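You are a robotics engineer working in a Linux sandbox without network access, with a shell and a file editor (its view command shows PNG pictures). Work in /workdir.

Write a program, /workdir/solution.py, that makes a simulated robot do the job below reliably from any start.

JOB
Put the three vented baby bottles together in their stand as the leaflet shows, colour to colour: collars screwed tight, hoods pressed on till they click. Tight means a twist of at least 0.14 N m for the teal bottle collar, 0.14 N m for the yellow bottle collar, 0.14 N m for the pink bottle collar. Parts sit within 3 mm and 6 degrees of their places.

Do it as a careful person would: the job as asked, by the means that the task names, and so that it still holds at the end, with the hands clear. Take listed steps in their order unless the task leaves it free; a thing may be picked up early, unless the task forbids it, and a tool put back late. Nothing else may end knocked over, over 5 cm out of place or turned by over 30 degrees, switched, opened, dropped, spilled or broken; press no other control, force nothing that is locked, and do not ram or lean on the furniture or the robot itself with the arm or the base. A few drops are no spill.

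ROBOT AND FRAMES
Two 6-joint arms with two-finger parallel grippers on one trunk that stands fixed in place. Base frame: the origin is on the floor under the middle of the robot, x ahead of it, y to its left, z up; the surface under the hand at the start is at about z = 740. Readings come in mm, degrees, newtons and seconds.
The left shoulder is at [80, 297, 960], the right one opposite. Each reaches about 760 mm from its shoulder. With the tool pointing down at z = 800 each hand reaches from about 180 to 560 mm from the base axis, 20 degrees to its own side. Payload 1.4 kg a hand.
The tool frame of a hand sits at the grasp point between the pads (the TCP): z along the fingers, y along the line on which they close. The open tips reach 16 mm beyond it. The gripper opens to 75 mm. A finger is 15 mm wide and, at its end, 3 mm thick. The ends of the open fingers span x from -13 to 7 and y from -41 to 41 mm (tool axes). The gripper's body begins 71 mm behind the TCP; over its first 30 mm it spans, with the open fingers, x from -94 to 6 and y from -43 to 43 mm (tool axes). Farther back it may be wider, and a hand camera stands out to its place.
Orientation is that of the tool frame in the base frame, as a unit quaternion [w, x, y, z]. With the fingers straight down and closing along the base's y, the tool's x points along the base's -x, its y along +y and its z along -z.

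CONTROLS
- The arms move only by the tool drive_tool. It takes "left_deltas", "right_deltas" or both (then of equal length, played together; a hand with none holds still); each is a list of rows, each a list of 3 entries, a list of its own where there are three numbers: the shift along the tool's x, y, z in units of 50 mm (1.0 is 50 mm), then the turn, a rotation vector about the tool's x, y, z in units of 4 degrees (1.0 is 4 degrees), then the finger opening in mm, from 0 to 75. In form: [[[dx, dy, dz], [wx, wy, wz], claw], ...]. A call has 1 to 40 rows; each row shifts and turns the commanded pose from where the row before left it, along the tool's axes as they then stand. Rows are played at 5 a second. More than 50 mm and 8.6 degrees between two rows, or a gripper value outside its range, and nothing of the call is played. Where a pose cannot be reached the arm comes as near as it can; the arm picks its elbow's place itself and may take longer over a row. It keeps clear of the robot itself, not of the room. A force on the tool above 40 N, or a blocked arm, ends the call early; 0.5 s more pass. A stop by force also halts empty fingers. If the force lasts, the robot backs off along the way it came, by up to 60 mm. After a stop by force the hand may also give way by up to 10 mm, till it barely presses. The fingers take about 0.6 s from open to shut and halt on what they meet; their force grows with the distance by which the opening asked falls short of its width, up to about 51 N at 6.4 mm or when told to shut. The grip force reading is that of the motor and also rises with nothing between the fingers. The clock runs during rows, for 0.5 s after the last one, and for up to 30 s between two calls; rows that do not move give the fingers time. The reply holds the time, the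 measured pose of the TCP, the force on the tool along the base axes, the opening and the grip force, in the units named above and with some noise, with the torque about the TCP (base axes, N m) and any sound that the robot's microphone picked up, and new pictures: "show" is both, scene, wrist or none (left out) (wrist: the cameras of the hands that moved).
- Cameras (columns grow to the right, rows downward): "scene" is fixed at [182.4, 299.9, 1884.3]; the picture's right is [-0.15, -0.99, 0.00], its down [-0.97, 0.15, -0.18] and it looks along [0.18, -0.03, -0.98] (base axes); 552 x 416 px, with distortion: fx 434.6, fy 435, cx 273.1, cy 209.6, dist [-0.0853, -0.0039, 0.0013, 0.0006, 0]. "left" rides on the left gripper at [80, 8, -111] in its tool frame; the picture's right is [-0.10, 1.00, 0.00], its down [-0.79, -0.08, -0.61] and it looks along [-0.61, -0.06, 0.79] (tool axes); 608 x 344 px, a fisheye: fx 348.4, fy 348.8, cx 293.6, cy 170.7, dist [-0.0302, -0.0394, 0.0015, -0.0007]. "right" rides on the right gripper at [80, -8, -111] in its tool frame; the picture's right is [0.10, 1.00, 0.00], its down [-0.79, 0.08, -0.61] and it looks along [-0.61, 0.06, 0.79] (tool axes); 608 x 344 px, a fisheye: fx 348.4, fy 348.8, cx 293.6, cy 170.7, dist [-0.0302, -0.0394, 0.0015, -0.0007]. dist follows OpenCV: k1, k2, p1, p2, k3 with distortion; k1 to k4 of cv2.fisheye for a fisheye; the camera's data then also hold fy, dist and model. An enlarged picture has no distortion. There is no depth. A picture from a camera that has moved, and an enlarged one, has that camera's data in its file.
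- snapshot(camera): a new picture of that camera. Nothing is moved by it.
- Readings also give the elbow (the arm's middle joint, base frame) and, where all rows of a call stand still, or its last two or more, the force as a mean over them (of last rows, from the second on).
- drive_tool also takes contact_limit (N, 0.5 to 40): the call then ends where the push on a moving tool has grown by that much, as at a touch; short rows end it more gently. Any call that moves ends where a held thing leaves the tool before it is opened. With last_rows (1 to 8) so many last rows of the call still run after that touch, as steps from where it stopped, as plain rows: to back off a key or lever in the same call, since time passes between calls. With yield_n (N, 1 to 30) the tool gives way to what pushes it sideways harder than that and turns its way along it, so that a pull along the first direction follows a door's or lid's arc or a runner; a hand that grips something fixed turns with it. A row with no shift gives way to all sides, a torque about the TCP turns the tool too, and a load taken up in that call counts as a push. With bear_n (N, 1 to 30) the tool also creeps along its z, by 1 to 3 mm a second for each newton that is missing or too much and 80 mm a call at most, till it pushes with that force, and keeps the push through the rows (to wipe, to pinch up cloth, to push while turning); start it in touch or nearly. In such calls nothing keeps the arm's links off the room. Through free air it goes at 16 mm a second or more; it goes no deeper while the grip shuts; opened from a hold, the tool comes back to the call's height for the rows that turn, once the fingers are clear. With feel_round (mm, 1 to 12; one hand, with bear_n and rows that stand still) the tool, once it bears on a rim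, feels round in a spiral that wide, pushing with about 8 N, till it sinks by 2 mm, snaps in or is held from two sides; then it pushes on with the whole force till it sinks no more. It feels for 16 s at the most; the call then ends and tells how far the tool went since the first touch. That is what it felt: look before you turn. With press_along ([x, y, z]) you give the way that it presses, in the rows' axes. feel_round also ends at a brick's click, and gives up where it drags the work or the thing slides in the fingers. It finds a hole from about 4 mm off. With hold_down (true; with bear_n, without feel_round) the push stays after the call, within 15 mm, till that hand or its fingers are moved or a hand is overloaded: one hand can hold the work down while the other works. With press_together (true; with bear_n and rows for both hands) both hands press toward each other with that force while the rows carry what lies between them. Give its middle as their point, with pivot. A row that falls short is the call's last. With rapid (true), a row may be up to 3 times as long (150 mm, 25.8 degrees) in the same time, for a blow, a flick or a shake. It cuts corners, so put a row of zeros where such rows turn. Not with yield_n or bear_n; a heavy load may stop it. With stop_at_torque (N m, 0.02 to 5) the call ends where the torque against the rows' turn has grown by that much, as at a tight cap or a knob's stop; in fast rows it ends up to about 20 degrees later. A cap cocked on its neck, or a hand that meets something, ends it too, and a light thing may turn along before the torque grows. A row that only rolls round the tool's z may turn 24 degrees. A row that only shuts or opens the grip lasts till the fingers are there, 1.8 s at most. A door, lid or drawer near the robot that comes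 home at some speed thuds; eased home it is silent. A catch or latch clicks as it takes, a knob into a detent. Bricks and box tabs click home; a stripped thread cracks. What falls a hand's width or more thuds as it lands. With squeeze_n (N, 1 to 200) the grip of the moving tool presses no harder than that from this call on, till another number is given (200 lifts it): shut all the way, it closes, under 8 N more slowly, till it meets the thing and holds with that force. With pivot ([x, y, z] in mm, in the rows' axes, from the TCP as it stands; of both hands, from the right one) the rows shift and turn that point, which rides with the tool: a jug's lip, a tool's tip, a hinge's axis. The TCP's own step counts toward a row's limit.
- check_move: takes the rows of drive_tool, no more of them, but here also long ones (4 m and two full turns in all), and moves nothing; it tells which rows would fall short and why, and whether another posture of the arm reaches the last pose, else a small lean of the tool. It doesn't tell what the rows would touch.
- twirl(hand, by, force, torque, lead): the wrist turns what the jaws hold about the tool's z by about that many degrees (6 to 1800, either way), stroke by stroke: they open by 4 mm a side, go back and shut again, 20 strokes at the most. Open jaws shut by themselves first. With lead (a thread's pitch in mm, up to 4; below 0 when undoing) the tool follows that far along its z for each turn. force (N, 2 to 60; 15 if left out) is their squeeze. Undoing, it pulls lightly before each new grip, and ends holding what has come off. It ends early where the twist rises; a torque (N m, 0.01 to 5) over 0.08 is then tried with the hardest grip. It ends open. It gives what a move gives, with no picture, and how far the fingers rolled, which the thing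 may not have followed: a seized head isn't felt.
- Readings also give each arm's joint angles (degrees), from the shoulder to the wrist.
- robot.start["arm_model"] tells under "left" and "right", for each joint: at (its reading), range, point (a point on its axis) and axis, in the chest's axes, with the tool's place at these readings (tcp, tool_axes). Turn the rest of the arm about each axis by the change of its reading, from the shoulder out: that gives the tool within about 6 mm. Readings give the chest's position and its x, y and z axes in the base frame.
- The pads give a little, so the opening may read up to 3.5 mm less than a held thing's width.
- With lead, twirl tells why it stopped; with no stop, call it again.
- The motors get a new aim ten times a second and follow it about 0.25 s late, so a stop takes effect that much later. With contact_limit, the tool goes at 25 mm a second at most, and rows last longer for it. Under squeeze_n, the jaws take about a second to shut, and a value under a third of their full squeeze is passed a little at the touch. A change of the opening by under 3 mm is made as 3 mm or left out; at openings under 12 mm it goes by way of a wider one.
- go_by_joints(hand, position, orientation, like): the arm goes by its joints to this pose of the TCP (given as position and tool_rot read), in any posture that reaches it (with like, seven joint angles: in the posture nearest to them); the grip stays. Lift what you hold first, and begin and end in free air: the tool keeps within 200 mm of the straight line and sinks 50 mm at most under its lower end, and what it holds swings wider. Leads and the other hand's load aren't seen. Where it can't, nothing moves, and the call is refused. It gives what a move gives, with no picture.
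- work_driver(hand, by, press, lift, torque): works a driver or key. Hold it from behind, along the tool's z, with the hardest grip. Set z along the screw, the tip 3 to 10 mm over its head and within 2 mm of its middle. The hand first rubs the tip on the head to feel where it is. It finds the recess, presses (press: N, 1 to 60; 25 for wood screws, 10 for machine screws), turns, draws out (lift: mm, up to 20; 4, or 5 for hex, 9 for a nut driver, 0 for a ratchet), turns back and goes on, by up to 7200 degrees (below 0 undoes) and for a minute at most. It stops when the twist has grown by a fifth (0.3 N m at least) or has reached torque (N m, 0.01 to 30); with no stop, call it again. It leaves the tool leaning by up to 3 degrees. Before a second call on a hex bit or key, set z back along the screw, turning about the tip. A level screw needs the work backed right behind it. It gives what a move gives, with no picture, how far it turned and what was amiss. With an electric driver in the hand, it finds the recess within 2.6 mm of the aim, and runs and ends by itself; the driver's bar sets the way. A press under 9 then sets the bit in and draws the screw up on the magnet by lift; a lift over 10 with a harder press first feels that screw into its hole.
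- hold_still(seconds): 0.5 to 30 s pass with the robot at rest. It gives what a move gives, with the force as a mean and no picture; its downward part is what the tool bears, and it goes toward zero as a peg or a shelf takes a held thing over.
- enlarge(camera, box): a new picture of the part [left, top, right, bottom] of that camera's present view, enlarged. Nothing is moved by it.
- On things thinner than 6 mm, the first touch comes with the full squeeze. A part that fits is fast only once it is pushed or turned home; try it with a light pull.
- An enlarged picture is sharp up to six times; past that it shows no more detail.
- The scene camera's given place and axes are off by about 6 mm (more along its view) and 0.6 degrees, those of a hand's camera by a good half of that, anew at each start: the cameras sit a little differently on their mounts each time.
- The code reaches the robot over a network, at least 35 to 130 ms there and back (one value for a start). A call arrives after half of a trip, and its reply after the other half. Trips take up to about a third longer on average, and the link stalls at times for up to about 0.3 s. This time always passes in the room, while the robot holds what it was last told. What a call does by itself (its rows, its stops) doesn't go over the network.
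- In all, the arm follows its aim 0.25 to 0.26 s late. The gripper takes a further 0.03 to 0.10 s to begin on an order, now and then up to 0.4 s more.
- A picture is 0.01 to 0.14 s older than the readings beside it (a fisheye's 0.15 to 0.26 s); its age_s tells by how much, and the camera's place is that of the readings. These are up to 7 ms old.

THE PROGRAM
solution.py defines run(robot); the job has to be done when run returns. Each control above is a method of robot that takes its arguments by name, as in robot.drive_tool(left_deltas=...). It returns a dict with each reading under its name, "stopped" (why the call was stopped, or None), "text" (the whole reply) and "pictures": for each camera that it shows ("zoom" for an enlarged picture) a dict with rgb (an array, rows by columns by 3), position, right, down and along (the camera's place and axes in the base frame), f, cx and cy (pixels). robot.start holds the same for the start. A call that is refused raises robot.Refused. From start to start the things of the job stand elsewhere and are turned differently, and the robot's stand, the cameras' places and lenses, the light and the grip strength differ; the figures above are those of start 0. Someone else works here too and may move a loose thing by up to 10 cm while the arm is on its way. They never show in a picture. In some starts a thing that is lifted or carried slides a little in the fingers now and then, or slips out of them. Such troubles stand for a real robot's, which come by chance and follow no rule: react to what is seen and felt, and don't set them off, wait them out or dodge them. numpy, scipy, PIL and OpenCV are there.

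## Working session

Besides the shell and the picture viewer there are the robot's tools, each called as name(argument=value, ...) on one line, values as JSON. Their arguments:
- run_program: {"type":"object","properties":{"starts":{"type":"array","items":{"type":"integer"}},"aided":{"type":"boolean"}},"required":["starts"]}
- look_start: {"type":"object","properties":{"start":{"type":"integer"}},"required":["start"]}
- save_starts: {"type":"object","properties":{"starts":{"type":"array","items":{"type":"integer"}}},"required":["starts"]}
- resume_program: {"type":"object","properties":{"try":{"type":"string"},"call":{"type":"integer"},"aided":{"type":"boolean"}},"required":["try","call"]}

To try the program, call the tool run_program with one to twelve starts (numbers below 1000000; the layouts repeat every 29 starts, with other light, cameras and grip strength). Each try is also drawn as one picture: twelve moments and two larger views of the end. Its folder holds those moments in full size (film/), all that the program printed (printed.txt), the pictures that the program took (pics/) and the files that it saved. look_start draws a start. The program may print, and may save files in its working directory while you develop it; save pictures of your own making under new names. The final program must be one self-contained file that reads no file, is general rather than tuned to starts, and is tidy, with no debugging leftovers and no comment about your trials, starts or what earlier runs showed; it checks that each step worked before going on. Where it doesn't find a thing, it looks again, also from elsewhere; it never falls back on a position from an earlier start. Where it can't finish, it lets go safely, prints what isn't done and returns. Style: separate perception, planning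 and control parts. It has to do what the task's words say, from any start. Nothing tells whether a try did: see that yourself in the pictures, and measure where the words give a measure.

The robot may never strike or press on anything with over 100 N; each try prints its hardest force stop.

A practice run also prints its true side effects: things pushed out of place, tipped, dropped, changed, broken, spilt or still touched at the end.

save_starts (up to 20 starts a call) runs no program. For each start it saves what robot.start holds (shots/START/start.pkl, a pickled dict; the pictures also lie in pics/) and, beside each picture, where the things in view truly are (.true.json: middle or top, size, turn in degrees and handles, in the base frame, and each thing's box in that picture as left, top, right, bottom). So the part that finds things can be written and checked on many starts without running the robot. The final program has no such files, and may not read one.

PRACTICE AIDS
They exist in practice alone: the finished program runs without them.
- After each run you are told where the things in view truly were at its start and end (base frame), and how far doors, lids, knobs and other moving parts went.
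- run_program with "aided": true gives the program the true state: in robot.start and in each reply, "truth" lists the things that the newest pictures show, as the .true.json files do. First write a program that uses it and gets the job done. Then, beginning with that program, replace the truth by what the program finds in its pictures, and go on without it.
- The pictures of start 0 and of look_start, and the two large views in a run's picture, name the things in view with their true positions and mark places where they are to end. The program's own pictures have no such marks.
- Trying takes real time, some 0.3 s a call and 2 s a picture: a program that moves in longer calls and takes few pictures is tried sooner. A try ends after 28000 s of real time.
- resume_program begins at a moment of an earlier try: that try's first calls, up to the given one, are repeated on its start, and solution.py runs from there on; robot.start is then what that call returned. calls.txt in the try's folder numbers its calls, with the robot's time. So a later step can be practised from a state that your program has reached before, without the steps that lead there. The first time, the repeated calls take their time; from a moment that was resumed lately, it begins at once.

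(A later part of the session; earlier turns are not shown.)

```bash
cd /workdir && cat src/g_control.py; cat exp/trace.py
```

```text
# ======================================================================================
# Control, part 1: two soft arms with friction in their joints.
# ======================================================================================

class Rig:
    """The link to the robot: keeps both arms' readings up to date and notes what is heard."""

    def __init__(self, robot, models):
        self.robot, self.heard = robot, ""
        self.arms = {side: Arm(self, models[side], robot.start) for side in SIDES}

    def drive(self, arm, rows, **options):
        try:
            reply = self.robot.drive_tool(**{arm.side + "_deltas": rows}, **options)
        except self.robot.Refused as refusal:
            raise Setback("a move was refused") from refusal
        self.heard += " ".join(line for line in reply["text"].splitlines() if line.startswith("heard"))
        for each in self.arms.values():
            each.read(reply)
        if reply["stopped"] or "out of reach" in reply["text"]:
            self.aim_anew(reply)
            raise Setback(reply["stopped"] or "the arm can't get there")

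    def aim_anew(self, reply):
        """After a call that has ended early, the rows go on from where the hands are."""
        for side, arm in self.arms.items():
            if reply["stopped"] or f"{side} hand out of reach" in reply["text"]:
                arm.aim = forward(side, arm.q)
            if f"{side} hand out of reach" in reply["text"]:
                with contextlib.suppress(self.robot.Refused):
                    arm.read(self.robot.go_by_joints(hand=side, position=reply[side + "_position"],
                                                     orientation=reply[side + "_tool_rot"]))


class Arm:
    """Drives one arm in joint space. Each joint's aim leads the joint by what its friction takes."""

    STIFFNESS = np.array([80.0, 80.0, 80.0, 10.0, 10.0, 10.0])
    FRICTION = np.array([0.45, 0.55, 0.98, 1.14, 0.95, 0.9]) * DEG
    FRICTION_BY_LOAD = np.array([0, 0.12, 0, 0.11, 0, 0]) * DEG
    SAG = np.array([0, -0.32, -0.15, -0.03, 0, 0]) * DEG
    LAG = np.array([0, 0, 0, 0.09, 0.09, 0.09])
    LEAST_STEP = np.array([0.03, 0.03, 0.03, 0.06, 0.08, 0.15]) * DEG
    PLAY = 0.12 * DEG
    SCATTER = np.array([0.1, 0.17, 0.25, 0.25, 0.2, 0.15]) * DEG
    DRIFT = np.r_[np.full(3, 0.45), np.full(3, 0.06 * DEG)]
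    FINE = [0, 1, 3]
    RUN_UP = np.array([0.45, -1.2, 0, -1.0, 0, 0]) * DEG

    def __init__(self, rig, model, readings):
        self.rig, self.side, self.model = rig, model.side, model
        self.read(readings)
        self.aim, self.claw = forward(self.side, self.q), self.gap
        self.slack, self.held, self.taken = np.zeros(6), None, None

    def read(self, reply):
        side, s = self.side, SIDES[self.side]
        j = reply[side + "_joint angles"]
        q = np.array([s * j[0], j[1], j[3], j[4], s * (j[5] - 90), s * j[6]]) * DEG
        shifts = jacobian(side, q)[:3]
        missing = np.array(reply[side + "_position"]) - forward(side, q)[0]
        self.q = q + shifts.T @ np.linalg.solve(shifts @ shifts.T + np.eye(3) * (0.2 / (0.03 * DEG)) ** 2, missing)
        self.gap = float(np.clip(reply[side + "_finger_gap"], 0, WIDEST))
        self.moment = np.array(reply[side + "_moment"])

    def pose(self):
        return self.model.tool(self.q, self.slack)

    def where(self, spot):
        """Where a spot that rides with the tool is."""
        tcp, axes = self.pose()
        return tcp + axes @ spot

    def play(self, aims):
        """Sends joint aims as rows of tool steps, one aim to a row unless the step is too long."""
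        rows, poses = [], []
        tcp, axes = self.aim
        for goal, goal_axes in zip(*forward(self.side, np.array(aims))):
            shift, spin = goal - tcp, turn_of(axes.T @ goal_axes)
            parts = int(max(np.linalg.norm(shift) / 49, np.linalg.norm(spin) / (8.5 * DEG))) + 1
            for _ in range(parts):
                rows.append([(axes.T @ shift / parts / 50).tolist(), (spin / parts / (4 * DEG)).tolist(), self.claw])
                tcp, axes = tcp + shift / parts, axes @ turn(spin / parts)
                poses.append((tcp, axes))
        for first in range(0, len(rows), 40):
            self.rig.drive(self, rows[first:first + 40])
            self.aim = poses[first:first + 40][-1]

    def follow(self, path, push=0.0, free=False):
        """Takes the joints along a path, a point to a row: through free air, or pushing down with some force."""
        if (freedom(np.array(path)) < min(freedom(self.q), 0) - 2 * DEG).any():
            raise Setback("the way leads out of reach")
        aims, leads, start, at, way = [], [], self.q, self.q, np.zeros(6)
        for q, force in zip(path, np.broadcast_to(push, len(path))):
            going = np.abs(q - at) > self.LEAST_STEP
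            way, step = np.where(going, np.sign(q - at), way), np.where(going, q - at, 0)
            at, self.slack = at + step, np.clip(self.slack + step / self.PLAY, -1, 1)
            tcp, axes = forward(self.side, q)
            load = jacobian(self.side, q, tcp + axes @ PINCH)[2] * -force / 1000
            aims.append(at + self.SAG + load / self.STIFFNESS)
            leads.append(way * (self.FRICTION + self.FRICTION_BY_LOAD * np.abs(weight_torques(self.side, q))))
        speeds = np.gradient(np.array([self.q, *path, path[-1]]), 0.2, axis=0)[1:-1]
        self.play([*(np.array(aims) + leads + speeds * self.LAG), *(aims[-1] + k * leads[-1] for k in (1, 0.5))])
        if free:
            self.trim(path[-1], (way != 0) | (np.abs(self.q - start) > self.SCATTER))

    def trim(self, goal, moved):
        """The pose that the rows add up to drifts from the one reckoned here; what the joints miss by tells how far."""
        rates = (np.linalg.inv(jacobian(self.side, self.q)) * self.DRIFT / self.SCATTER[:, None])[moved]
        misses = np.clip((self.q - goal) / self.SCATTER, -3.5, 3.5)[moved]
        drift = self.DRIFT * np.linalg.solve(rates.T @ rates + np.eye(6), rates.T @ misses)
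        self.aim = self.aim[0] + drift[:3], turn(drift[3:]) @ self.aim[1]

    def travel(self, path, pace=34.0, **manner):
        """Goes along a fine path of joint angles at about pace mm to a row, starting and ending gently."""
        path = np.array([self.q, *path])
        tcps, axes = forward(self.side, path)
        turns = np.arccos(np.clip(((axes[1:] * axes[:-1]).sum((1, 2)) - 1) / 2, -1, 1))
        steps = np.max([np.linalg.norm(np.diff(tcps, axis=0), axis=1) / pace, turns / (6 * DEG),
                        np.abs(np.diff(path[:, 1:4], axis=0)).max(1) / (5 * DEG)], axis=0)
        lengths = np.r_[0, np.cumsum(np.nan_to_num(steps))]
        count = int(lengths[-1] + 4)
        speed = np.minimum(np.minimum(np.arange(count) + 1, (count - np.arange(count)) ** 2 / 5), 3)
        marks = lengths[-1] * np.cumsum(speed) / speed.sum()
        self.follow(np.array([np.interp(marks, lengths, angles) for angles in path.T]).T, **manner)

    def glide(self, tcp, axes, pace=12.0):
        """Takes the pinch point along a straight line; where it must, the tool leans outward to stay within reach."""
        start, start_axes = self.where(PINCH), self.pose()[1]
        share = np.linspace(0, 1, 9)[1:, None]
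        turns = Rotation.from_rotvec(share * turn_of(axes @ start_axes.T)).as_matrix() @ start_axes
        leans = (rot_z(self.q[0]) @ rot_y(np.arange(20) * -DEG) @ rot_z(-self.q[0]))[:, None] @ turns
        slack = np.clip(self.slack + np.nan_to_num(self.model.joints(tcp, axes) - self.q) / self.PLAY, -1, 1)
        q = self.model.joints(start + (tcp + axes @ PINCH - start) * share - leans @ PINCH, leans, slack)
        self.travel(q[(freedom(q) > DEG).argmax(0), np.arange(len(share))], pace)

    def fine_step(self, spot, goal):
        """The turns of base, shoulder and pitch joint that take a spot of the tool to a goal, and their levers."""
        step, levers = np.zeros((2, 6))
        for _ in range(3):
            tcp, axes = self.model.tool(self.q + step, self.slack)
            point = forward(self.side, self.q + step)[0] + axes @ spot
            rates = jacobian(self.side, self.q + step, point)[:3, self.FINE]
            step[self.FINE] += np.linalg.solve(rates, goal - tcp - axes @ spot)
            levers[self.FINE] = np.linalg.norm(rates, axis=0)
        return step, levers

    def settle(self, spot, goal, across, height=np.inf):
        """Repeats a short run-up with each joint that friction has left off its mark; tells whether any was.

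        With no tolerance in height the shoulder stays, so that sinking is all that is left to do.
        """
        steer = np.zeros(6)
        for attempt in range(8):
            step, levers = self.fine_step(spot, goal)
            off = np.abs(step) * levers > [across, height, 1, across, 1, 1]
            if not off.any():
                break
            steer += 0.3 * step * off * (attempt > 0)
            play = (-np.sign(self.RUN_UP) - self.slack) * self.model.errors[ArmModel.PLAY]
            stroke = np.outer((0.7, 1, 1, 0.6, 0.3, 0.1, 0), self.RUN_UP)
            self.follow(self.q + off * (step + play + steer + stroke), free=True)
        return attempt > 0

    def sink(self, spot, height):
        """Lowers a spot of the tool to a height by the shoulder alone, which keeps it on a known arc."""
        step = np.zeros(6)
        step[1] = (height - self.where(spot)[2]) / jacobian(self.side, self.q, self.where(spot))[2, 1]
        self.follow([self.q + k * step for k in (0.25, 0.5, 0.7, 0.85, 0.95, 1)])

    def orbit(self, centre, axis, angle, push=0.0, advance=0.0, start=None):
        """Turns the hand clockwise round an axis through its pinch point, from its present axes or from start."""
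        share = np.linspace(0, 1, int(abs(angle) / (5 * DEG)) + 2)[1:, None]
        axes = Rotation.from_rotvec(-share * angle * axis).as_matrix() @ (self.pose()[1] if start is None else start)
        self.travel(self.model.joints(centre - share * advance * axis - axes @ PINCH, axes), push=push)

    def grip(self, opening, squeeze=None):
        self.claw = float(min(opening, WIDEST))
        self.rig.drive(self, [[[0, 0, 0], [0, 0, 0], self.claw]] * 2, **({"squeeze_n": squeeze} if squeeze else {}))


# ---- development tracing (not part of the final program)
import pickle, time, re, traceback, os
np.set_printoptions(precision=1,suppress=True,linewidth=200)
_LOG=open('log.txt','w'); _S=dict(n=0,clock=0,truth=None,depth=0,pic=0)
def log(*a): print('#%d %.0fs'%(_S['n'],_S['clock']),' '*_S['depth'],*a,file=_LOG,flush=True)
class Logged:
    def __init__(s,robot): s.r=robot; s.start=robot.start; s.Refused=robot.Refused
    def __getattr__(s,name):
        f=getattr(s.r,name)
        def g(**kw):
            r=f(**kw); _S['n']+=1; _S['clock']=r.get('clock',_S['clock'])
            if name=='snapshot': _S['picture']=r['pictures'][kw['camera']]
            if r.get('truth') and name!='drive_tool': _S['truth']=r['truth']
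            extra=[l for l in r['text'].split('\n') if l and not re.match(r'(stops so far|clock|left_|right_|chest|taken|left joints|right joints|[\d.]+ times)',l)]
            if extra or r['stopped']: log('[%s]'%name,extra)
            return r
        return g
def tnear(p,r=40):
    return ' | '.join('%s %s t%d z%s'%(t['name'].split()[-1],np.array(t['centre']).astype(int),t['tilt'],t['foot_top_z'][0]) for t in _S['truth'] or [] if flat_distance(t['centre'],p)<r)
def overlay(view,bodies,name,scale=1.0):
    im=cv2.resize(view.rgb[...,::-1],None,fx=scale,fy=scale,interpolation=cv2.INTER_CUBIC).copy()
    for b in bodies:
        try: px=Edges.of(view,b,[o for o in bodies if o is not b]).pixels
        except Exception: continue
        for u in px: cv2.circle(im,tuple(np.round(((u+.5)*scale-.5)*16).astype(int)),9,(0,0,255),-1,cv2.LINE_AA,4)
    cv2.imwrite(name,im)
def desc(x):
    if isinstance(x,Body): return '%s@%s'%(x,x.foot)+('' if abs(x.axis[2])>.9999 else ' ax%s'%(x.axis/DEG))
    if isinstance(x,Arm): return x.side
    if isinstance(x,Move): return 'Move(%.0f %s %s lean%.0f %s)'%(x.cost,x.side,desc(x.part),np.arctan2(-x.held.axis[0],-x.held.axis[2])/DEG,desc(x.spot) if x.spot else '')
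    return '' if isinstance(x,(View,np.ndarray)) else str(x)
def wrap(cls,name,before=None,after=None,nest=False):
    f=getattr(cls,name)
    def g(self,*a,**k):
        if before: before(self,*a,**k)
        _S['depth']+=nest
        try: r=f(self,*a,**k)
        finally: _S['depth']-=nest
        if after: after(self,r,*a,**k)
        return r
    setattr(cls,name,g)
for _n in ('pick','put_down','insert','run_down','tighten','recover'): wrap(Hands,_n,lambda s,*a,_n=_n:log(_n.upper(),*map(desc,a)),nest=True)
wrap(Job,'search',lambda s:log('SEARCH',s.eyes.missing()),lambda s,r:log('searched; missing',s.eyes.missing()),True)
wrap(Job,'survey',after=lambda s,r:log('SURVEY',[(b,int(s.eyes.merits[b])) for b in s.eyes.atlas.bodies if s.eyes.merits[b]<3],'missing',s.eyes.missing(),'slabs',[x.frame[0] for x in s.eyes.slabs[::4]],'shift',[m.errors[ArmModel.SHIFT] for m in s.eyes.atlas.models.values()]))
_fits=[]
wrap(Arm,'read',after=lambda s,r,reply:setattr(s,'force',np.array(reply[s.side+'_wrist_force'])))
wrap(Fit,'__init__',after=lambda s,r,*a,**k:_fits.append(s) or _fits.__delitem__(slice(0,-8)))
def _look(s,view,arm=None,**k):
    _S['pic']=_S['n']; _S['view']=view; overlay(view,s.atlas.landmarks(view)[:12]+s.stacked()+s.held(),'v%04d.jpg'%_S['n'])
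wrap(Eyes,'look',after=_look)
def _loc(s,r,view,guess,*a,**k):
    f=_fits[-1]; _S['locs']=_S.get('locs',[])[-3:]+[(r,max(x.quality for x in _fits[-2:]))]
    if not r and f.count>24 or f.quality<.65 and f.count>24 or np.linalg.norm(f.body.foot-guess.foot)>2.5: log('locate',guess,'q%.2f n%d'%(f.quality,f.count),'d',f.body.foot-guess.foot,*(['ax',f.body.axis[:2]/DEG] if abs(f.body.axis[2])<.99999 else []),'' if r else 'FAILED')
    if not r and f.count>24: overlay(view,[f.body],'f%04d.jpg'%_S['n'],1.5)
wrap(Eyes,'locate',after=_loc)
def _ref0(s,view,arm): _S['held']=arm.held; _fits.clear()
def _ref(s,r,view,arm):
    _S['hq']=max(f.quality for f in _fits)
    if not r: overlay(view,s.held(),'f%04d.jpg'%_S['n'],1.5)
    if len(_fits)>1 or not r or np.linalg.norm(arm.held.middle()-_S['held'].middle())>1.5: log('held q',np.array([f.quality*100 for f in _fits]).astype(int),'d',arm.held.middle()-_S['held'].middle(),'ang %.1f'%(angle_between(arm.held.axis,_S['held'].axis)/DEG),'' if r else 'FAILED')
wrap(Eyes,'refit_held',_ref0,_ref)
import sys
wrap(Eyes,'forget',lambda s,b:b in s.merits and _S['clock']>45 and sys._getframe(2).f_code.co_name!='pick' and log('FORGOT',desc(b),'in',sys._getframe(2).f_code.co_name,'merit %.1f'%s.merits[b]))
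wrap(Eyes,'doubt',lambda s,b:sys._getframe(2).f_code.co_name=='inspect' and log('DOUBT',*map(desc,b)))
wrap(Eyes,'note',lambda s,b,*a:_S['clock']>45 and log('note',desc(b),a[:1]))
wrap(Arm,'settle',lambda s,*a:_S.update(n0=_S['n']),lambda s,r,spot,goal,*a:r and log('settle x%d'%(_S['n']-_S['n0']),'step mm',np.prod(s.fine_step(spot,goal),0)[Arm.FINE]))
def _tr0(s,goal,moved): _S['aim']=s.aim
def _tr(s,r,goal,moved):
    d=_S.setdefault('drift',{}).setdefault(s.side,[np.eye(3),np.zeros(3)]); R=s.aim[1]@_S['aim'][1].T
    d[0],d[1]=R@d[0],R@(d[1]+[400,0,850]-_S['aim'][0])+s.aim[0]-[400,0,850]
    print(_S['n'],s.side,*np.round((s.q-goal)/DEG,2),*moved.astype(int),*np.round(d[1],2),*np.round(turn_of(d[0])/DEG,2),*np.round(s.q/DEG),file=_TRIM,flush=True)
_TRIM=open('trim.txt','w'); wrap(Arm,'trim',_tr0,_tr)
wrap(Hands,'close_on',lambda s,arm,part:_S.update(p0=arm.where(PINCH)),lambda s,r,arm,part:log('gap',arm.gap,'crept',arm.where(PINCH)-_S['p0']))
wrap(Eyes,'collar_height',after=lambda s,r,*a:log('collar height %.1f'%r))
wrap(Hands,'lower',after=lambda s,r,arm,well,*a:log('lowered',r,'F',arm.force))
wrap(Hands,'press_home',after=lambda s,r,arm:log('pressed',r))
wrap(Arm,'orbit',after=lambda s,r,centre,axis,angle,*a,**k:log('orbit %.0f'%(angle/DEG),'off',s.where(PINCH)-centre,'M %.2f'%(s.moment@axis),'F',s.force))
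KIND=dict(bottle='bottle',tube='vent',teat='teat',collar='collar',hood='hood',stand='stand')
def tfind(kind,p):
    c=[t for t in _S['truth'] or [] if KIND.get(t['name'].split()[-1])==kind and np.linalg.norm(t['centre']-p)<35]
    return min(c,key=lambda t:np.linalg.norm(t['centre']-p)) if c else None
def _sight(s,r,arm,well):
    h=arm.held.carried(*arm.pose()); view=_S['view']; out=unit((h.middle()-view.eye)*[1,1,0]); B=np.array([out,np.cross(UP,out),UP])
    e=68 if h.kind=='vent' else 0; msg=['sight',h.kind,'lean %.0f'%(np.arccos(-arm.held.axis[2])/DEG),'est',B@(h.at(e)-r.at(e)),'tilt',(B@h.axis/DEG)[:2]]
    a,b=tfind(h.kind,h.middle()),tfind('bottle',well.at(62)) if well.stack and h.kind!='bottle' else None
    if a and b:
        true=np.array(a['centre'])-b['centre']+[0,0,54+8-HANDLING[h.kind].seat-h.shape.height/2]
        msg+=['ERR',B@(h.middle()-r.middle()-true),'truetilt',a['tilt']]
        pickle.dump(dict(pic=_S['picture'],eye=view.eye,axes=view.axes,pose=arm.pose(),gap=arm.gap,kind=h.kind,before=(_S['held'].foot,_S['held'].axis),after=(arm.held.foot,arm.held.axis),well=well.foot,stack=[(x.kind,x.foot) for x in well.stack],seat=r.foot,a=a,b=b),open('s%04d.pkl'%_S['n'],'wb'))
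    log(*msg,'q%.0f'%(100*_S['hq']))
wrap(Hands,'sight_seat',after=_sight)
_cs=Hands.check_seated
def _check(s,arm,well):
    try: _cs(s,arm,well)
    finally: log('truth:',tnear(well.foot))
def _fos(s,r,view,seat):
    f=max(_fits,key=lambda f:f.quality); m=HANDLING[seat.kind].mouth
    log('onseat',seat,'q%.2f n%d'%(f.quality,f.count),'d',f.body.at(m)-seat.at(m),'ax',f.body.axis[:2]/DEG,'' if r else 'FAILED')
    if not r: overlay(view,[f.body],'f%04d.jpg'%_S['n'],1.5)
wrap(Eyes,'find_on_seat',lambda *a:_fits.clear(),_fos)
Hands.check_seated=_check
_print=print
def _p(*a): log('>>>',*a); _print(*a)
class Pick(pickle.Pickler):
    def reducer_override(s,o):
        if isinstance(o,Shape): return (str,('SHAPE',))
        if type(o).__module__==Job.__module__ and not isinstance(o,type):
            return (dict,(),None,None,iter([('__cls',type(o).__name__),('__vars',[(k,[*v.items()] if k=='merits' else v) for k,v in vars(o).items() if k!='robot'])]))
        return NotImplemented
def revive(o,robot,memo):
    if id(o) in memo: return memo[id(o)]
    if isinstance(o,dict) and '__cls' in o:
        c=globals()[o['__cls']]; x=memo[id(o)]=c.__new__(c)
        for k,v in o['__vars']: v=revive(v,robot,memo); setattr(x,k,dict(v) if k=='merits' else v)
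        if c is Body: x.shape=SHAPES[x.kind]
        elif c in (Rig,Eyes): x.robot=robot
        return x
    if isinstance(o,dict): x=memo[id(o)]={}; x.update({k:revive(v,robot,memo) for k,v in o.items()}); return x
    if isinstance(o,list): x=memo[id(o)]=[]; x.extend(revive(v,robot,memo) for v in o); return x
    if type(o) is tuple: return tuple(revive(v,robot,memo) for v in o)
    return o
def _ck(s,step):
    Pick(open('ck%04d.pkl'%_S['n'],'wb')).dump(s); log('== advance',step,'cpu %.0f'%time.process_time())
    if step==STOP_AT or _S['n']>1150: raise KeyboardInterrupt
wrap(Job,'advance',_ck)
RESUME=STOP_AT=None
if os.path.exists('/workdir/exp/options.py'): exec(open('/workdir/exp/options.py').read())
def run(robot):
    global print
    robot=Logged(robot); job=Job(robot)
    if RESUME:
        raw=pickle.load(open(RESUME,'rb')); job=revive(raw,robot,{}); Job.survey=lambda s:None; _S['n']=int(RESUME[-8:-4])
        robot.start=pickle.load(open(os.path.dirname(RESUME)+'/start.pkl','rb'))
    pickle.dump(dict(pictures=dict(scene=robot.start['pictures']['scene'])),open('start.pkl','wb'))
    print=lambda *a,**k: _print(*a,**k) if k else _p(*a)
    for phase in (job.carry_out,job.stand_back):
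        try: phase()
        except (Setback,robot.Refused) as trouble: print('Stopping:',trouble)
        except KeyboardInterrupt: break
        except Exception: print(traceback.format_exc()[-900:]); break
    job.report()
```

```bash
cd /workdir && cat src/h_job.py
```

```text
# ======================================================================================
# Control, part 2: the skills. Each checks its outcome and raises Setback if it failed.
# ======================================================================================

class Hands:
    RUN_DOWN = 570 * DEG
    SCREW_PUSH = 11.0
    TIGHT = 0.55
    SCREWED_SEAT = 104.0

    def __init__(self, rig, eyes, planner):
        self.rig, self.arms, self.eyes, self.planner = rig, rig.arms, eyes, planner
        self.last_handled, self.tries_with_grip = None, 0

    def other(self, arm):
        return self.arms["left" if arm.side == "right" else "right"]

    def nearest(self, part):
        return self.arms["left" if part.foot[1] > 0 else "right"]

    def go(self, arm, goal, more=()):
        arm.travel(self.planner.route(arm, goal, more), free=True)

    def park(self, arm):
        goal = (WAITING if arm.held else PARKED)[arm.side]
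        if np.abs(arm.q - goal).max() > 5 * DEG:
            self.go(arm, goal)

    def use(self, side):
        self.park(self.other(self.arms[side]))
        return self.arms[side]

    def inspect(self, arm, landmark, near):
        """Makes sure from well above that a loose part or the stand is still where it was, or finds it close by."""
        self.last_handled = arm, landmark
        group = self.eyes.known("well") if landmark.kind == "well" else [landmark]
        for q in self.planner.vantages(arm, landmark, near):
            self.go(arm, q)
            self.eyes.look(arm, toppled=not stands(landmark))
            if landmark not in self.eyes.merits:
                break
            if set(group) & set(self.eyes.confirmed):
                return
            self.eyes.doubt(group)
        for body in group:
            self.eyes.forget(body)
        raise Setback(f"the {landmark} is not where it was")

    def reach_for(self, arm, part, held, axes):
        """Brings the open fingers round a part; returns the part as measured on the way."""
        tcp, axes = carrying(held, part, axes)
        arm.grip(opening_for(part))
        self.go(arm, arm.model.joints(tcp - APPROACH * axes[:, 2], axes))
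        self.eyes.doubt([part])
        seen = self.eyes.locate(self.eyes.look(arm, toppled=not stands(part)), part, sway_of(part))
        if seen is None:
            self.eyes.forget(part)
            raise Setback(f"the {part} is not to be seen in front of the hand")
        tcp, axes = carrying(held, seen, axes)
        arm.glide(tcp + 1.5 * UP, axes)
        arm.settle(PINCH, tcp + axes @ PINCH, 1.8, 1.5)
        return seen

    def close_on(self, arm, part):
        how = HANDLING[part.kind]
        arm.grip(how.width + 7)
        arm.grip(0, how.squeeze)
        if not self.grips(arm, part):
            raise Setback(f"the fingers missed the {part} and stopped {arm.gap:.0f} mm apart")

    def grips(self, arm, part):
        return arm.claw == 0 and HANDLING[part.kind].least < arm.gap < HANDLING[part.kind].width + 5

    def leave(self, arm, part):
        """Opens the fingers and draws them back along themselves."""
        arm.grip(opening_for(part))
        arm.held = None
        tcp, axes = arm.pose()
        arm.glide(tcp - APPROACH * axes[:, 2] + 2 * UP, axes)

    def pick(self, move, well=None):
        """Picks up a loose part, or the top one out of a well."""
        arm, part = self.use(move.side), move.part
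        _, axes = self.planner.stance(arm.side, move.held, part)
        self.inspect(arm, well or part, arm.model.joints(*carrying(move.held, part, axes)))
        part = well.contents()[-1] if well else part
        if part.colour != move.held.colour:
            raise Setback(f"the {move.held} has turned out to be {part.colour}")
        cost, axes = self.planner.stance(arm.side, move.held, part)
        if cost > min(move.cost + Planner.DIRECT, Planner.HOPELESS):
            raise Setback(f"the {part} needs another grip")
        seen = self.reach_for(arm, part, move.held, axes)
        self.close_on(arm, part)
        tcp, axes = arm.pose()
        arm.held = arm.taken = centred(seen.within(tcp, axes))
        self.tries_with_grip = 0
        if well:
            well.stack.pop()
        self.eyes.forget(part)
        arm.glide(tcp + way_out(part, axes), axes)
        return arm

    def put_down(self, arm, spot):
        """Stands the held part on the table."""
        _, axes = self.planner.stance(arm.side, arm.held, spot)
        for height in (70, 14):
            tcp, axes = carrying(arm.held, spot.moved(spot.foot + height * UP), axes)
            if height == 70:
                self.go(arm, arm.model.joints(tcp, axes))
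            else:
                arm.glide(tcp, axes)
            self.eyes.refit_held(self.eyes.look(arm), arm)
        arm.glide(*carrying(arm.held, spot.moved(spot.foot - 2.5 * UP), axes), pace=5)
        part = spot.moved(np.r_[arm.where(arm.held.foot)[:2], spot.foot[2]])
        self.last_handled = arm, part
        self.leave(arm, part)
        self.eyes.note(part, 3, (2, 2, 0.3))

    def sight_seat(self, arm, well):
        """Measures the held part and, if the picture has room for it, its seat; returns the seat."""
        view = self.eyes.look(arm)
        if not (self.grips(arm, arm.held) and self.eyes.refit_held(view, arm)):
            raise Setback(f"the {arm.held} is not to be seen in the fingers")
        if well not in self.eyes.merits:
            raise Setback(f"the {well} is not where it was")
        return self.eyes.seat(view, well, arm.held)

    def insert(self, arm, well):
        """Sets the held part into a well, or onto what the well holds."""
        self.tries_with_grip += 1
        how = HANDLING[arm.held.kind]
        seat = arm.held.moved(well.at(how.seat), UP)
        _, axes = self.planner.stance(arm.side, arm.held, seat)
        self.inspect(arm, well, arm.model.joints(*carrying(arm.held, seat, axes)))
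        seat = seat.moved(well.at(how.seat))
        tcp, axes = carrying(arm.held, seat, self.planner.stance(arm.side, arm.held, seat)[1])
        self.go(arm, arm.model.joints(tcp + way_out(seat, axes), axes))
        self.sight_seat(arm, well)
        self.rig.heard = ""
        for beyond in (0, 0, 1.3, -1.3):
            home = self.lower(arm, well, axes, beyond)
            if seat.kind == "hood":
                home = "snap" in self.rig.heard or home and self.press_home(arm)
            if home:
                break
        if seat.kind == "hood" and not home:
            raise Setback(f"the {seat} doesn't click")
        well.stack.append(seat.moved(how.seat * UP))
        self.last_handled = arm, seat
        self.leave(arm, seat)
        self.eyes.atlas.loosen(well, (1, 1, 0))
        if seat.kind != "hood":
            self.check_seated(arm, well)

    def lower(self, arm, well, axes, beyond):
        """Lines the held part up over its seat, or a little beyond, and lets it down; tells whether it is home."""
        how, aside = HANDLING[arm.held.kind], beyond * unit(axes[:, 0] * [-1, -1, 0])
        arm.glide(*carrying(arm.held, arm.held.moved(well.at(how.seat + how.narrow + 9), UP), axes), pace=8)
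        for _ in range(2):
            mouth = self.sight_seat(arm, well).at(how.mouth) + aside
            if not arm.settle(arm.held.at(how.mouth), mouth + how.narrow * UP, 1.5 if how.narrow > 20 else 0.7):
                break
        if how.narrow > 20:
            arm.sink(arm.held.foot, mouth[2] + how.narrow - 5)
            arm.glide(*carrying(arm.held, arm.held.moved(mouth - 3 * UP, UP), axes), pace=6)
        else:
            arm.sink(arm.held.at(how.mouth), mouth[2] - 4)
        seat = self.sight_seat(arm, well)
        return misfit(arm.held.carried(*arm.pose()), seat, squeezed=True) < 1

    def press_home(self, arm):
        """Pushes the held hood down harder and harder until it clicks."""
        q = arm.q
        arm.grip(0, 42)
        with contextlib.suppress(Setback):
            for force in (12, 18, 23, 27, 31, 34):
                arm.follow([q, q], push=[force - 3, force])
                if "snap" in self.rig.heard:
                    break
            arm.follow([arm.q] * 3, push=[0.6 * force, 0.25 * force, 0])
        return "snap" in self.rig.heard

    def views_of(self, arm, part):
        """Looks at a part from where the hand is and then, as long as more is asked for, from other sides."""
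        yield self.eyes.look(arm)
        for q in self.planner.vantages(arm, part, arm.q):
            self.go(arm, q)
            yield self.eyes.look(arm)

    def check_seated(self, arm, well):
        """Looks whether the top part in a well sits as it should; if in doubt, from other sides too."""
        part, sightings = well.contents()[-1], []
        for count, view in enumerate(self.views_of(arm, part)):
            sightings += filter(None, [self.eyes.audit(view, well)])
            if len(sightings) == 3 or count == 0 and sightings and sightings[0].misfit < 0.65:
                break
        sightings.sort(key=lambda sighting: sighting.misfit)
        if not sightings or np.median([sighting.misfit for sighting in sightings]) > 1:
            well.stack.pop()
            if sightings:
                self.eyes.note(sightings[len(sightings) // 2].part, 3, (2, 2, 2))
            raise Setback(f"the {part} doesn't sit right")

    def run_down(self, well):
        """Screws a collar down its bottle's neck in the stand, stroke by stroke."""
        collar = well.contents()[-1]
        side, held, axes, stroke = self.planner.screwing(collar)
        arm = self.use(side)
        self.inspect(arm, well, arm.model.joints(*carrying(held, collar, axes)))
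        collar = self.reach_for(arm, well.contents()[-1], held, axes)
        top, bottom = collar.at(HANDLING["collar"].grip), well.at(self.SCREWED_SEAT + HANDLING["collar"].grip)
        strokes = int(np.ceil(self.RUN_DOWN / stroke))
        for k in range(strokes):
            self.close_on(arm, collar)
            centre = np.r_[top[:2], max(top[2] - 5 * k / strokes, bottom[2])]
            arm.orbit(centre, UP, stroke, self.SCREW_PUSH, 5 / strokes, axes)
            arm.follow([arm.q] * 2)
            if k + 1 < strokes:
                arm.grip(opening_for(collar))
                centre[2] = max(centre[2] - 5 / strokes, bottom[2])
                arm.orbit(centre, UP, -stroke, start=rot_z(-stroke) @ axes)
                arm.settle(PINCH, centre, 2.0, 2.0)
        self.leave(arm, collar)
        heights = (self.eyes.collar_height(view, well) for view in self.views_of(arm, collar))
        if not any(height < self.SCREWED_SEAT + 2.5 for height in heights):
            raise Setback(f"the {collar} hasn't gone down its thread")
        self.eyes.unite(well.colour)

    def tighten(self, arm):
        """Has the other hand hold the bottle, and turns the collar until it stops hard."""
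        helper = self.other(arm)
        place, axes, stroke, held, helper_axes = self.planner.meeting(arm, helper)
        self.go(arm, arm.model.joints(*carrying(arm.held, place, axes)))
        self.eyes.refit_held(self.eyes.look(arm), arm)
        tcp, axes = arm.pose()
        bottle = arm.held.carried(tcp, axes)
        in_the_way = [tcp + hand_points(arm.side, WIDEST) @ axes.T, bottle.points(2.5)]
        goal, helper_axes = carrying(held, bottle, helper_axes)
        helper.grip(WIDEST)
        self.go(helper, helper.model.joints(goal - APPROACH * helper_axes[:, 2], helper_axes), in_the_way)
        helper.glide(goal, helper_axes)
        helper.settle(PINCH, goal + helper_axes @ PINCH, 2.5, 2.5)
        try:
            helper.grip(59)
            helper.grip(0, 40)
            if not self.grips(helper, bottle):
                raise Setback(f"the second hand missed the {bottle}")
            arm.grip(0, 42)
            return self.turn_to_stop(arm, bottle.axis, stroke)
        finally:
            if self.grips(arm, bottle):
                self.leave(helper, bottle)
                self.go(helper, PARKED[helper.side], in_the_way)
            elif self.grips(helper, bottle):
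                arm.held = None
                helper.held = helper.taken = bottle.within(*helper.pose())

    def turn_to_stop(self, arm, axis, stroke):
        centre, start = arm.where(PINCH), arm.pose()[1]
        for _ in range(5):
            for angle in np.arange(0, stroke, 5 * DEG):
                arm.orbit(centre, axis, 5 * DEG, start=turn(-angle * axis) @ start)
                if arm.moment @ axis > self.TIGHT:
                    arm.follow([arm.q] * 2)
                    return
            arm.grip(66)
            arm.orbit(centre, axis, -stroke, start=turn(-stroke * axis) @ start)
            arm.settle(PINCH, centre, 2.0, 2.0)
            self.close_on(arm, arm.held)
        raise Setback(f"the collar of the {arm.held} doesn't come tight")

    def recover(self):
        """After a setback: notes what has left the fingers, and takes the hands up and away from the things."""
        for arm in self.arms.values():
            if arm.held and not self.grips(arm, arm.held):
                self.last_handled = arm, resting(arm.held, arm.where(PINCH)[:2])
                arm.held = None
            with contextlib.suppress(Setback):
                if not arm.held:
                    arm.grip(max(arm.claw, arm.gap + 18))
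                if arm.where(PINCH)[2] < 930:
                    path = arm.q + np.outer((3, 6, 9), Planner.RAISE)
                    arm.travel(np.clip(path, JOINT_LOW + DEG, JOINT_HIGH - DEG), pace=14)


# ======================================================================================
# The job: the leaflet's steps in their order, each for all three bottles.
# ======================================================================================

class Job:
    STEPS = ("bottle", "vent", "teat", "collar", "hood")
    PATIENCE = 28

    def __init__(self, robot):
        atlas = Atlas()
        self.rig = Rig(robot, atlas.models)
        self.eyes = Eyes(robot, self.rig.arms, atlas)
        self.planner = Planner(self.eyes, self.rig.arms)
        self.hands = Hands(self.rig, self.eyes, self.planner)
        self.tight, self.unfound, self.searches = set(), 0, 0

    def done(self, step, colour):
        kinds = [part.kind for part in self.eyes.stacks[colour]]
        if step == "collar":
            return "capped" in kinds and colour in self.tight
        return step in kinds or step != "hood" and ("capped", colour) in self.eyes.inventory

    def undone(self):
        return [(step, colour) for step in self.STEPS for colour in COLOURS if not self.done(step, colour)]

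    def carry_out(self):
        self.survey()
        rounds = collections.Counter()
        while self.undone():
            step = self.undone()[0][0]
            rounds[step] += 1
            if rounds[step] > self.PATIENCE:
                raise Setback(f"the {step}s take too many tries")
            try:
                self.advance(step)
            except Setback as setback:
                print(f"Trying again: {setback}.")
                self.hands.recover()

    def survey(self):
        for arm in self.rig.arms.values():
            arm.travel(np.linspace(arm.q, PARKED[arm.side], 9))
        views = [self.eyes.look(survey=True)]
        self.eyes.slabs = sum(find_fixtures(views), [])
        for arm in self.rig.arms.values():
            for q in LOOKOUTS[arm.side]:
                arm.travel(np.linspace(arm.q, q, 9))
                views.append(self.eyes.look(arm, survey=True))
            arm.travel(np.linspace(arm.q, PARKED[arm.side], 9))
        self.eyes.slabs = sum(find_fixtures(views), [])

    def lookouts(self):
        """Cameras and postures for a search: round the part last handled or the stand, then all over the table."""
        spots = [self.hands.last_handled] if self.hands.last_handled else []
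        if any(part.kind == "well" for part in self.eyes.missing()):
            spots += [(self.hands.nearest(well), well) for well in self.eyes.known("well")[:2]]
        for arm, part in spots:
            for q in self.planner.vantages(arm, part, arm.q):
                yield arm, q
        yield None, None
        self.searches += 1
        aside = np.array([-8, 0, 0, 0, 0, 50]) * DEG * np.sin(2.0 * self.searches)
        for arm in self.rig.arms.values():
            for q in [WAITING[arm.side]] if arm.held else LOOKOUTS[arm.side] + aside:
                yield arm, q

    def search(self):
        for arm, q in self.lookouts():
            if not self.eyes.missing():
                return
            if arm:
                self.hands.go(self.hands.use(arm.side), q)
            else:
                for arm_in_the_way in self.rig.arms.values():
                    self.hands.park(arm_in_the_way)
            self.eyes.look(arm, toppled=True)

    def advance(self, step):
        """Does the next thing that this step of the leaflet needs."""
        if len(self.eyes.missing()) > self.unfound:
            self.search()
        self.unfound = len(self.eyes.missing())
        wells = [self.eyes.well(colour) for colour in COLOURS if not self.done(step, colour)]
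        if None in wells:
            self.unfound = 0
            raise Setback("the stand is not to be seen")
        wells.sort(key=lambda well: -well.foot[0])
        for arm in self.rig.arms.values():
            if arm.held:
                return self.deliver(arm, [well for well in wells if takes(well, arm.held)])
        for well in wells:
            if step == "collar" and top_of(well) == "collar":
                return self.hands.run_down(well)
            if step == "collar" and top_of(well) == "capped":
                bottle = well.contents()[-1]
                return self.hands.pick(self.planner.move(bottle, 2 * self.planner.grips(bottle)), well)
        self.fetch(step, wells)

    def candidates(self, kind, well, count):
        if kind == "bottle":
            self.name_bottles()
        return self.eyes.known(kind, well.colour)[:1] if kind not in ("vent", "teat") else self.eyes.known(kind)[:count]

    def name_bottles(self):
        """Gives the last bottle the colour that is left over, and looks again at those whose band wasn't seen."""
        bottles = self.eyes.known("bottle")
        named = {body.colour for body in bottles + self.eyes.stacked() if body.kind == "bottle"}
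        nameless = [body for body in bottles if not body.colour]
        if len(nameless) == 1 and len(set(COLOURS) - named) == 1:
            nameless[0].colour, = set(COLOURS) - named
        elif nameless and set(COLOURS) - named:
            arm = self.hands.use(self.hands.nearest(nameless[0]).side)
            self.hands.inspect(arm, nameless[0], arm.q)
            raise Setback("a bottle's colour wasn't known")

    def fetch(self, step, wells):
        errands, homes = [], {}
        for rank, well in enumerate(wells):
            kind = "capped" if step == "collar" and not well.stack else step
            seat = Body(kind, None if kind in ("vent", "teat") else well.colour, well.at(HANDLING[kind].seat))
            errands += [(part, seat, 3 * rank) for part in self.candidates(kind, well, len(wells))]
            homes[seat] = well
        if not errands:
            self.unfound = 0
            raise Setback(f"no {step} is to be seen")
        move, seat = self.planner.best_move(errands)
        if move.cost > Planner.HOPELESS:
            self.eyes.forget(move.part)
            raise Setback(f"there is no way to take the {move.part} where it seems to be")
        arm = self.hands.pick(move)
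        if move.spot:
            self.hands.put_down(arm, move.spot)
        else:
            self.deliver(arm, [homes[seat]])

    def deliver(self, arm, wells):
        """Takes the part in a hand to one of these wells, or failing that stands it on the table."""
        if arm.held.kind == "capped" and arm.held.colour not in self.tight:
            self.hands.tighten(arm)
            self.tight.add(arm.held.colour)
        for well in wells:
            seat = arm.held.moved(well.at(HANDLING[arm.held.kind].seat), UP)
            if self.hands.tries_with_grip < 2 and self.planner.stance(arm.side, arm.held, seat)[0] < Planner.AWKWARD:
                return self.hands.insert(arm, well)
        self.hands.put_down(arm, self.planner.stopover(arm))

    def stand_back(self):
        """Puts down whatever is still held and takes the hands away."""
        for arm in 2 * list(self.rig.arms.values()):
            try:
                if arm.held:
                    self.hands.put_down(self.hands.use(arm.side), self.planner.stopover(arm))
                self.hands.park(arm)
            except Setback:
                self.hands.recover()

    def report(self):
        undone = [f"{colour} {step}" for step, colour in self.undone()]
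        print("Not done: " + ", ".join(undone) + "." if undone else "All three bottles are put together.")


def run(robot):
    job = Job(robot)
    for phase in (job.carry_out, job.stand_back):
        try:
            phase()
        except (Setback, robot.Refused) as trouble:
            print(f"Stopping: {trouble}.")
    job.report()
```

```bash
cd /workdir && sed -n 18,56p src/f_planning.py; cat tmp/w8.py; cat tmp/rev.py; cat L.sh dev.sh mk.sh; cat tmp/sub.py
```

```text
                              (-8, 10, 82, 76, 0, -40), (2, 20, 72, 76, 10, 5), (20, 18, 80, 62, 0, -40)]) * DEG,
            "right": np.array([(40, -10, 102, 76, 0, 40), (30, 20, 72, 76, -10, 0), (0, 10, 90, 70, 0, -40),
                               (-10, -10, 110, 76, 10, -20)]) * DEG}

Move = collections.namedtuple("Move", "cost side part held spot")
Move.__doc__ = "An arm takes a part so that it sits as held in the tool's frame; spot is a stopover, if any."


def opening_for(place):
    """How far the fingers open round a part at a place; round an upright vent, wider than its flange."""
    return 54.0 if place.kind == "vent" and place.axis[2] > 0.9 else HANDLING[place.kind].width + 18


def in_hand(part, lean, height=None):
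    """A part in the frame of the tool that pinches it with this lean against its axis."""
    axis = UP @ tool_axes(0, lean)
    height = height or HANDLING[part.kind].grip + 2.2 * ramp(lean ** 2, 0, (50 * DEG) ** 2)
    return part.moved(PINCH - axis * height, axis)


def holds(part):
    """The ways to hold a part that serve to set it into its place."""
    return [in_hand(part, lean) for lean in LEANS]


def side_holds(part):
    """More ways to hold a part, which only serve to lay it down elsewhere; a vent may be taken by its tube."""
    if part.kind != "vent":
        return [in_hand(part, lean, HANDLING[part.kind].grip) for lean in SIDE_LEANS]
    return [in_hand(part, lean * DEG) for lean in (-42, 78, 88, 97)] + [
        in_hand(part, lean, height) for lean in SIDE_LEANS if not -50 * DEG < lean < 85 * DEG for height in (36, 17)]


def ways_to_lie(part):
    return [resting(part, part.middle()[:2], OTHER_TILTS[part.kind][0] * DEG, yaw * DEG) for yaw in range(0, 360, 45)]


def centred(held):
    """A part in the tool's frame, once the closing fingers have brought it square and to their middle."""
exec(open('/workdir/tmp/replay.py').read())
run='043_start19'; R=Replay(run); calls=[l.split() for l in open(f'runs/{run}/calls.txt') if l[0].isdigit()]
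picn=[k+1 for k,c in enumerate(calls) if c[-1] in('snapshot','enlarge')]
J=load(run+'/ck0097'); E=J.eyes; E.robot=R; A=J.rig.arms; print([x.frame for x in E.slabs[4:]])
R.k=picn.index(99)
while R.k<len(picn) and picn[R.k]<132:
    n=picn[R.k]; arm=R.next_arm(A)
    view,cam=E.hand_view(arm,False) if arm else E.scene_view()
    view.eye,view.axes=cam.pose(E.atlas.state[Atlas.COLUMNS[cam.name]])
    if arm: hide_fingers(view,*arm.pose(),arm.gap)
    E.atlas.orient(view,cam,E.things())
    b=Body('bottle',None,[703.7,357.5,740]); q,f=confirm(view,b,E.things())
    plan=Plan([view]); known=E.atlas.bodies+E.stacked()
    for k in known: blot_out(view,k,plan.maps[0][material(k)])
    ranks=[next((i for i,g in enumerate(likely_places(plan,b,t)) if stands(g) and flat_distance(g.foot,b.foot)<12),None) for t in (False,True)]
    print(n,cam.name,'confirm %.2f'%q,'share',colour_share(view,f,E.things(),view.palette().maps['white']),'band',band_colour(view,f,E.things()),'rank',ranks)
J=load('043_start15/ck0365'); P=J.planner; c=J.eyes.well('pink').contents()[-1]
side,held,axes,stroke=P.screwing(c); tcp,ax=carrying(held,c,axes); m=J.rig.arms[side].model
print(side,np.arccos(-held.axis[2])/DEG,stroke/DEG,m.joints(tcp,ax)/DEG,m.joints(tcp-APPROACH*ax[:,2],ax)/DEG)
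t=P.terrain(c)
for side in SIDES:
    for lean in LEANS[LEANS>0]:
        h=in_hand(c,lean); cost,axes,a=P.stroke(side,h,c,t); w,ax=P.spin_costs(side,h,c,t); i=np.abs(ax-axes).sum((1,2)).argmin(); print(side,'%.0f cost %.1f stroke %.0f ways start %.1f end %.1f'%(lean/DEG,cost,a/DEG,w[i],w[(i+round(a/6/DEG))%60]))
exec(open('/workdir/tmp/off.py').read())
exec(compile(open('/workdir/src/h_job.py').read(),'h_job','exec'))
np.set_printoptions(precision=1,suppress=True,linewidth=200)
_t=open('/workdir/exp/trace.py').read(); exec(_t[_t.index('def revive'):_t.index('def _ck')])
def load(p): return revive(pickle.load(open('/workdir/runs/'+p+'.pkl','rb')),None,{})
def topmap(job,name,extra=()):
    im=np.full((900,1500,3),255,np.uint8)
    px=lambda p:(int(800-p[1]),int(950-p[0]))
    for s in job.eyes.slabs:
        for p in s.points(6): cv2.circle(im,px(p),1,(0,int(min(255,(p[2]-740))),0),-1)
    for b in job.eyes.atlas.bodies:
        for p in b.points(5): cv2.circle(im,px(p),1,(200,0,0),-1)
    for pts in extra:
        for p in pts: cv2.circle(im,px(p),1,(0,0,255),-1)
    cv2.imwrite(name,im)
#!/bin/bash
# L.sh run_dir from to [exclude regex]
awk -v a=$2 -v b=$3 '{n=substr($1,2)+0} n>=a&&n<=b' runs/$1/log.txt | grep -vE "RECOVER|advance|forget|${4:-XXXX}" | sed 's/  */ /g; s/stand \[[^|]*| //; s/\[ /[/g' | cut -c1-200
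#!/bin/bash
cd /workdir && ./mk.sh src/[a-z]_*.py exp/trace.py
#!/bin/bash
cat "$@" > /workdir/solution.py && python3 -m py_compile /workdir/solution.py && echo built $(wc -l < /workdir/solution.py)
def sub(p,pairs):
    p='/workdir/'+p; s=open(p).read()
    for a,b in pairs:
        assert s.count(a)==1,(p,a,s.count(a))
        s=s.replace(a,b)
    open(p,'w').write(s)
def between(p,a,b,new):
    p='/workdir/'+p; s=open(p).read(); assert s.count(a)==1,(a,s.count(a)); i=s.index(a); j=s.index(b,i+1) if b else len(s)
    open(p,'w').write(s[:i]+new+s[j:])
```

```bash
cd /workdir && ./L.sh 043_start19 0 260 | cut -c1-220 | head -120
```

```text
#27 65s note yellow hood@[244.9 556.8 740.1] (0.7750033140182495,)
#30 76s SURVEY [(teat, 2), (yellow hood, 0)] missing [] slabs [array([615., 315., 822.]), array([833.4, 27.4, 870. ])] shift [array([-2.1, -1.1, 0.3]), array([14. , -3.5, 0.1])]
#30 76s PICK Move(3 right pink bottle@[676.3 -24.8 740. ] lean49 )
#37 99s settle x1 step mm [-0.6 1.1 -0.4]
#39 102s gap 50.8 crept [-0.1 0. -0.1]
#40 104s INSERT right pink well@[565. -8.3 740. ]
#44 113s sight bottle lean 47 est [2.4 1.7 38.5] tilt [-1.8 -0.4] q79
#46 116s sight bottle lean 47 est [-4.3 1.1 26.7] tilt [0.9 -0.1] q80
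#48 121s settle x2 step mm [-0.4 10.4 -0.8]
#49 121s sight bottle lean 47 est [2.5 0.5 31. ] tilt [-0.6 -0.1] q79
#52 126s held q [41 71 53 54 50] d [1.7 0.2 -2.3] ang 10.4 
#52 126s sight bottle lean 57 est [1. 0.5 22.3] tilt [7.2 -0.7] q72
#52 126s lowered False F [-2.4 -1.9 6.5]
#54 129s held q [65 65 63 67 47] d [0.1 -0.1 -0.3] ang 0.9 
#54 129s sight bottle lean 58 est [-3.9 0.2 24.7] tilt [1.5 -0.2] q67
#55 132s settle x1 step mm [0.1 7.2 0.3]
#56 132s held q [62 62 50 60 56] d [0.1 -0.1 0. ] ang 0.3 
#56 132s sight bottle lean 59 est [2.4 -0.1 29.4] tilt [0.2 -0.3] q63
#59 137s held q [58 58 45 61 57] d [0.2 0.2 -0.1] ang 0.8 
#59 137s sight bottle lean 59 est [0.2 0.1 0.1] tilt [0.5 -0. ] q61
#59 137s lowered True F [-1.4 -1.2 2.1]
#62 142s onseat pink bottle q0.69 n106 d [0.5 -0.2 0.6] ax [0. 0.] 
#62 142s truth: bottle [568 -4 802] t0 z748.0
#62 142s PICK Move(1 left yellow bottle@[445.2 253.6 740.1] lean28 )
#72 170s settle x3 step mm [-0.8 -1. 0. ]
#74 172s gap 51.0 crept [-0. -0.5 0. ]
#75 174s INSERT left yellow well@[550.8 70.3 740.1]
#79 182s held q [74 74 52 73 42] d [0.2 -0. 0.3] ang 0.2 
#79 182s sight bottle lean 28 est [-3.3 -1.8 35.4] tilt [0.5 0.1] q75
#81 184s sight bottle lean 28 est [-1.3 -0.5 29.8] tilt [0.4 -0.1] q77
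#82 187s settle x1 step mm [0.2 9.7 -0.1]
#83 187s held q [73 73 65 73 33] d [-0. 0. 0.] ang 0.0 
#83 187s sight bottle lean 28 est [2.1 1.4 30.9] tilt [-0.3 -0.5] q74
#86 193s held q [68 68 61 33 58] d [0. -0.1 -0.1] ang 0.2 
#86 193s sight bottle lean 28 est [0.5 0.3 0.5] tilt [0.3 -0.1] q69
#86 193s lowered True F [-0.7 -0.3 5.7]
#89 198s onseat yellow bottle q0.80 n134 d [0.4 -0.2 0.6] ax [-0. 0.] 
#89 198s truth: bottle [553 74 802] t0 z748.0
#89 198s PICK Move(3 left teal bottle@[703.6 357.3 739.9] lean45 )
#94 207s locate teal bottle q0.41 n103 d [0.3 0.4 0.2] FAILED
#94 207s FORGOT teal bottle@[703.7 357.5 739.9] in reach_for merit 0.5
#94 207s >>> Trying again: the teal bottle is not to be seen in front of the hand.
#97 213s SEARCH [bottle]
#99 216s onseat bottle q0.80 n15 d [0. 2. -4.1] ax [-9.2 1.2] FAILED
#101 223s onseat bottle q0.00 n0 d [0. 0. 0.] ax [0. 0.] FAILED
#103 232s onseat bottle q0.52 n67 d [-0.6 -4.5 12.8] ax [3.7 -9.7] FAILED
#110 240s onseat bottle q0.64 n116 d [1.8 2.9 10.3] ax [-11.9 -11.7] FAILED
#112 252s onseat bottle q0.44 n9 d [-2. 0.1 -4. ] ax [-12.9 10.5] FAILED
#114 258s onseat bottle q0.33 n79 d [-4. -2.1 3.6] ax [-11.9 -11.4] FAILED
#116 265s onseat bottle q0.49 n84 d [-2.3 3.2 -4.4] ax [-15.3 12.1] FAILED
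#118 272s onseat bottle q0.40 n76 d [-1. 4.4 -1.9] ax [-20.3 -0.1] FAILED
#120 279s onseat bottle q0.39 n80 d [2.9 -0.5 11.7] ax [-18.1 0.5] FAILED
#122 287s onseat bottle q0.30 n75 d [-1.8 -2.8 -3.3] ax [-19.7 -0.1] FAILED
#125 298s onseat bottle q0.31 n62 d [-0.8 2.5 13.3] ax [-7.7 -4. ] FAILED
#127 305s note bottle@[796.5 -187.3 770.5] ax[-0.4 57.1 -4.8] (np.float64(0.7278265196968008),)
#127 305s note bottle@[810.2 476. 765.9] ax[-41.6 -39.4 0.1] (0.636568546295166,)
#127 305s locate teal well q0.64 n39 d [0.3 0.3 -0.1] 
#127 305s onseat bottle q0.25 n59 d [4.5 -5. -4.1] ax [1.2 -18.8] FAILED
#129 312s note bottle@[778.5 -57.3 768.4] ax[-2.9 57.2 -2.4] (np.float64(0.6260035563752336),)
#129 312s onseat bottle q0.00 n0 d [0. 0. 0.] ax [0. 0.] FAILED
#131 319s searched; missing []
#133 324s >>> Trying again: a bottle's colour wasn't known.
#137 328s >>> Trying again: a bottle's colour wasn't known.
#141 332s >>> Trying again: a bottle's colour wasn't known.
#145 337s >>> Trying again: a bottle's colour wasn't known.
#149 341s >>> Trying again: a bottle's colour wasn't known.
#153 346s >>> Trying again: a bottle's colour wasn't known.
#157 350s FORGOT bottle@[808.9 473. 765.8] ax[-41.6 -39.4 0.1] in review merit 0.6
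#157 350s >>> Trying again: a bottle's colour wasn't known.
#161 355s >>> Trying again: a bottle's colour wasn't known.
#165 359s >>> Trying again: a bottle's colour wasn't known.
#169 364s >>> Trying again: a bottle's colour wasn't known.
#173 368s >>> Trying again: a bottle's colour wasn't known.
#177 373s >>> Trying again: a bottle's colour wasn't known.
#181 377s >>> Trying again: a bottle's colour wasn't known.
#185 381s >>> Trying again: a bottle's colour wasn't known.
#189 386s >>> Trying again: a bottle's colour wasn't known.
#193 390s >>> Trying again: a bottle's colour wasn't known.
#197 394s >>> Trying again: a bottle's colour wasn't known.
#201 399s >>> Trying again: a bottle's colour wasn't known.
#205 404s >>> Trying again: a bottle's colour wasn't known.
#209 408s >>> Trying again: a bottle's colour wasn't known.
#213 412s >>> Trying again: a bottle's colour wasn't known.
#217 417s >>> Trying again: a bottle's colour wasn't known.
#221 421s >>> Trying again: a bottle's colour wasn't known.
#225 426s >>> Trying again: a bottle's colour wasn't known.
#229 430s >>> Trying again: a bottle's colour wasn't known.
#231 432s >>> Stopping: the bottles take too many tries
#232 437s >>> Not done: teal bottle, teal vent, yellow vent, pink vent, teal teat, yellow teat, pink teat, teal collar, yellow collar, pink collar, teal hood, yellow hood, pink hood.
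```

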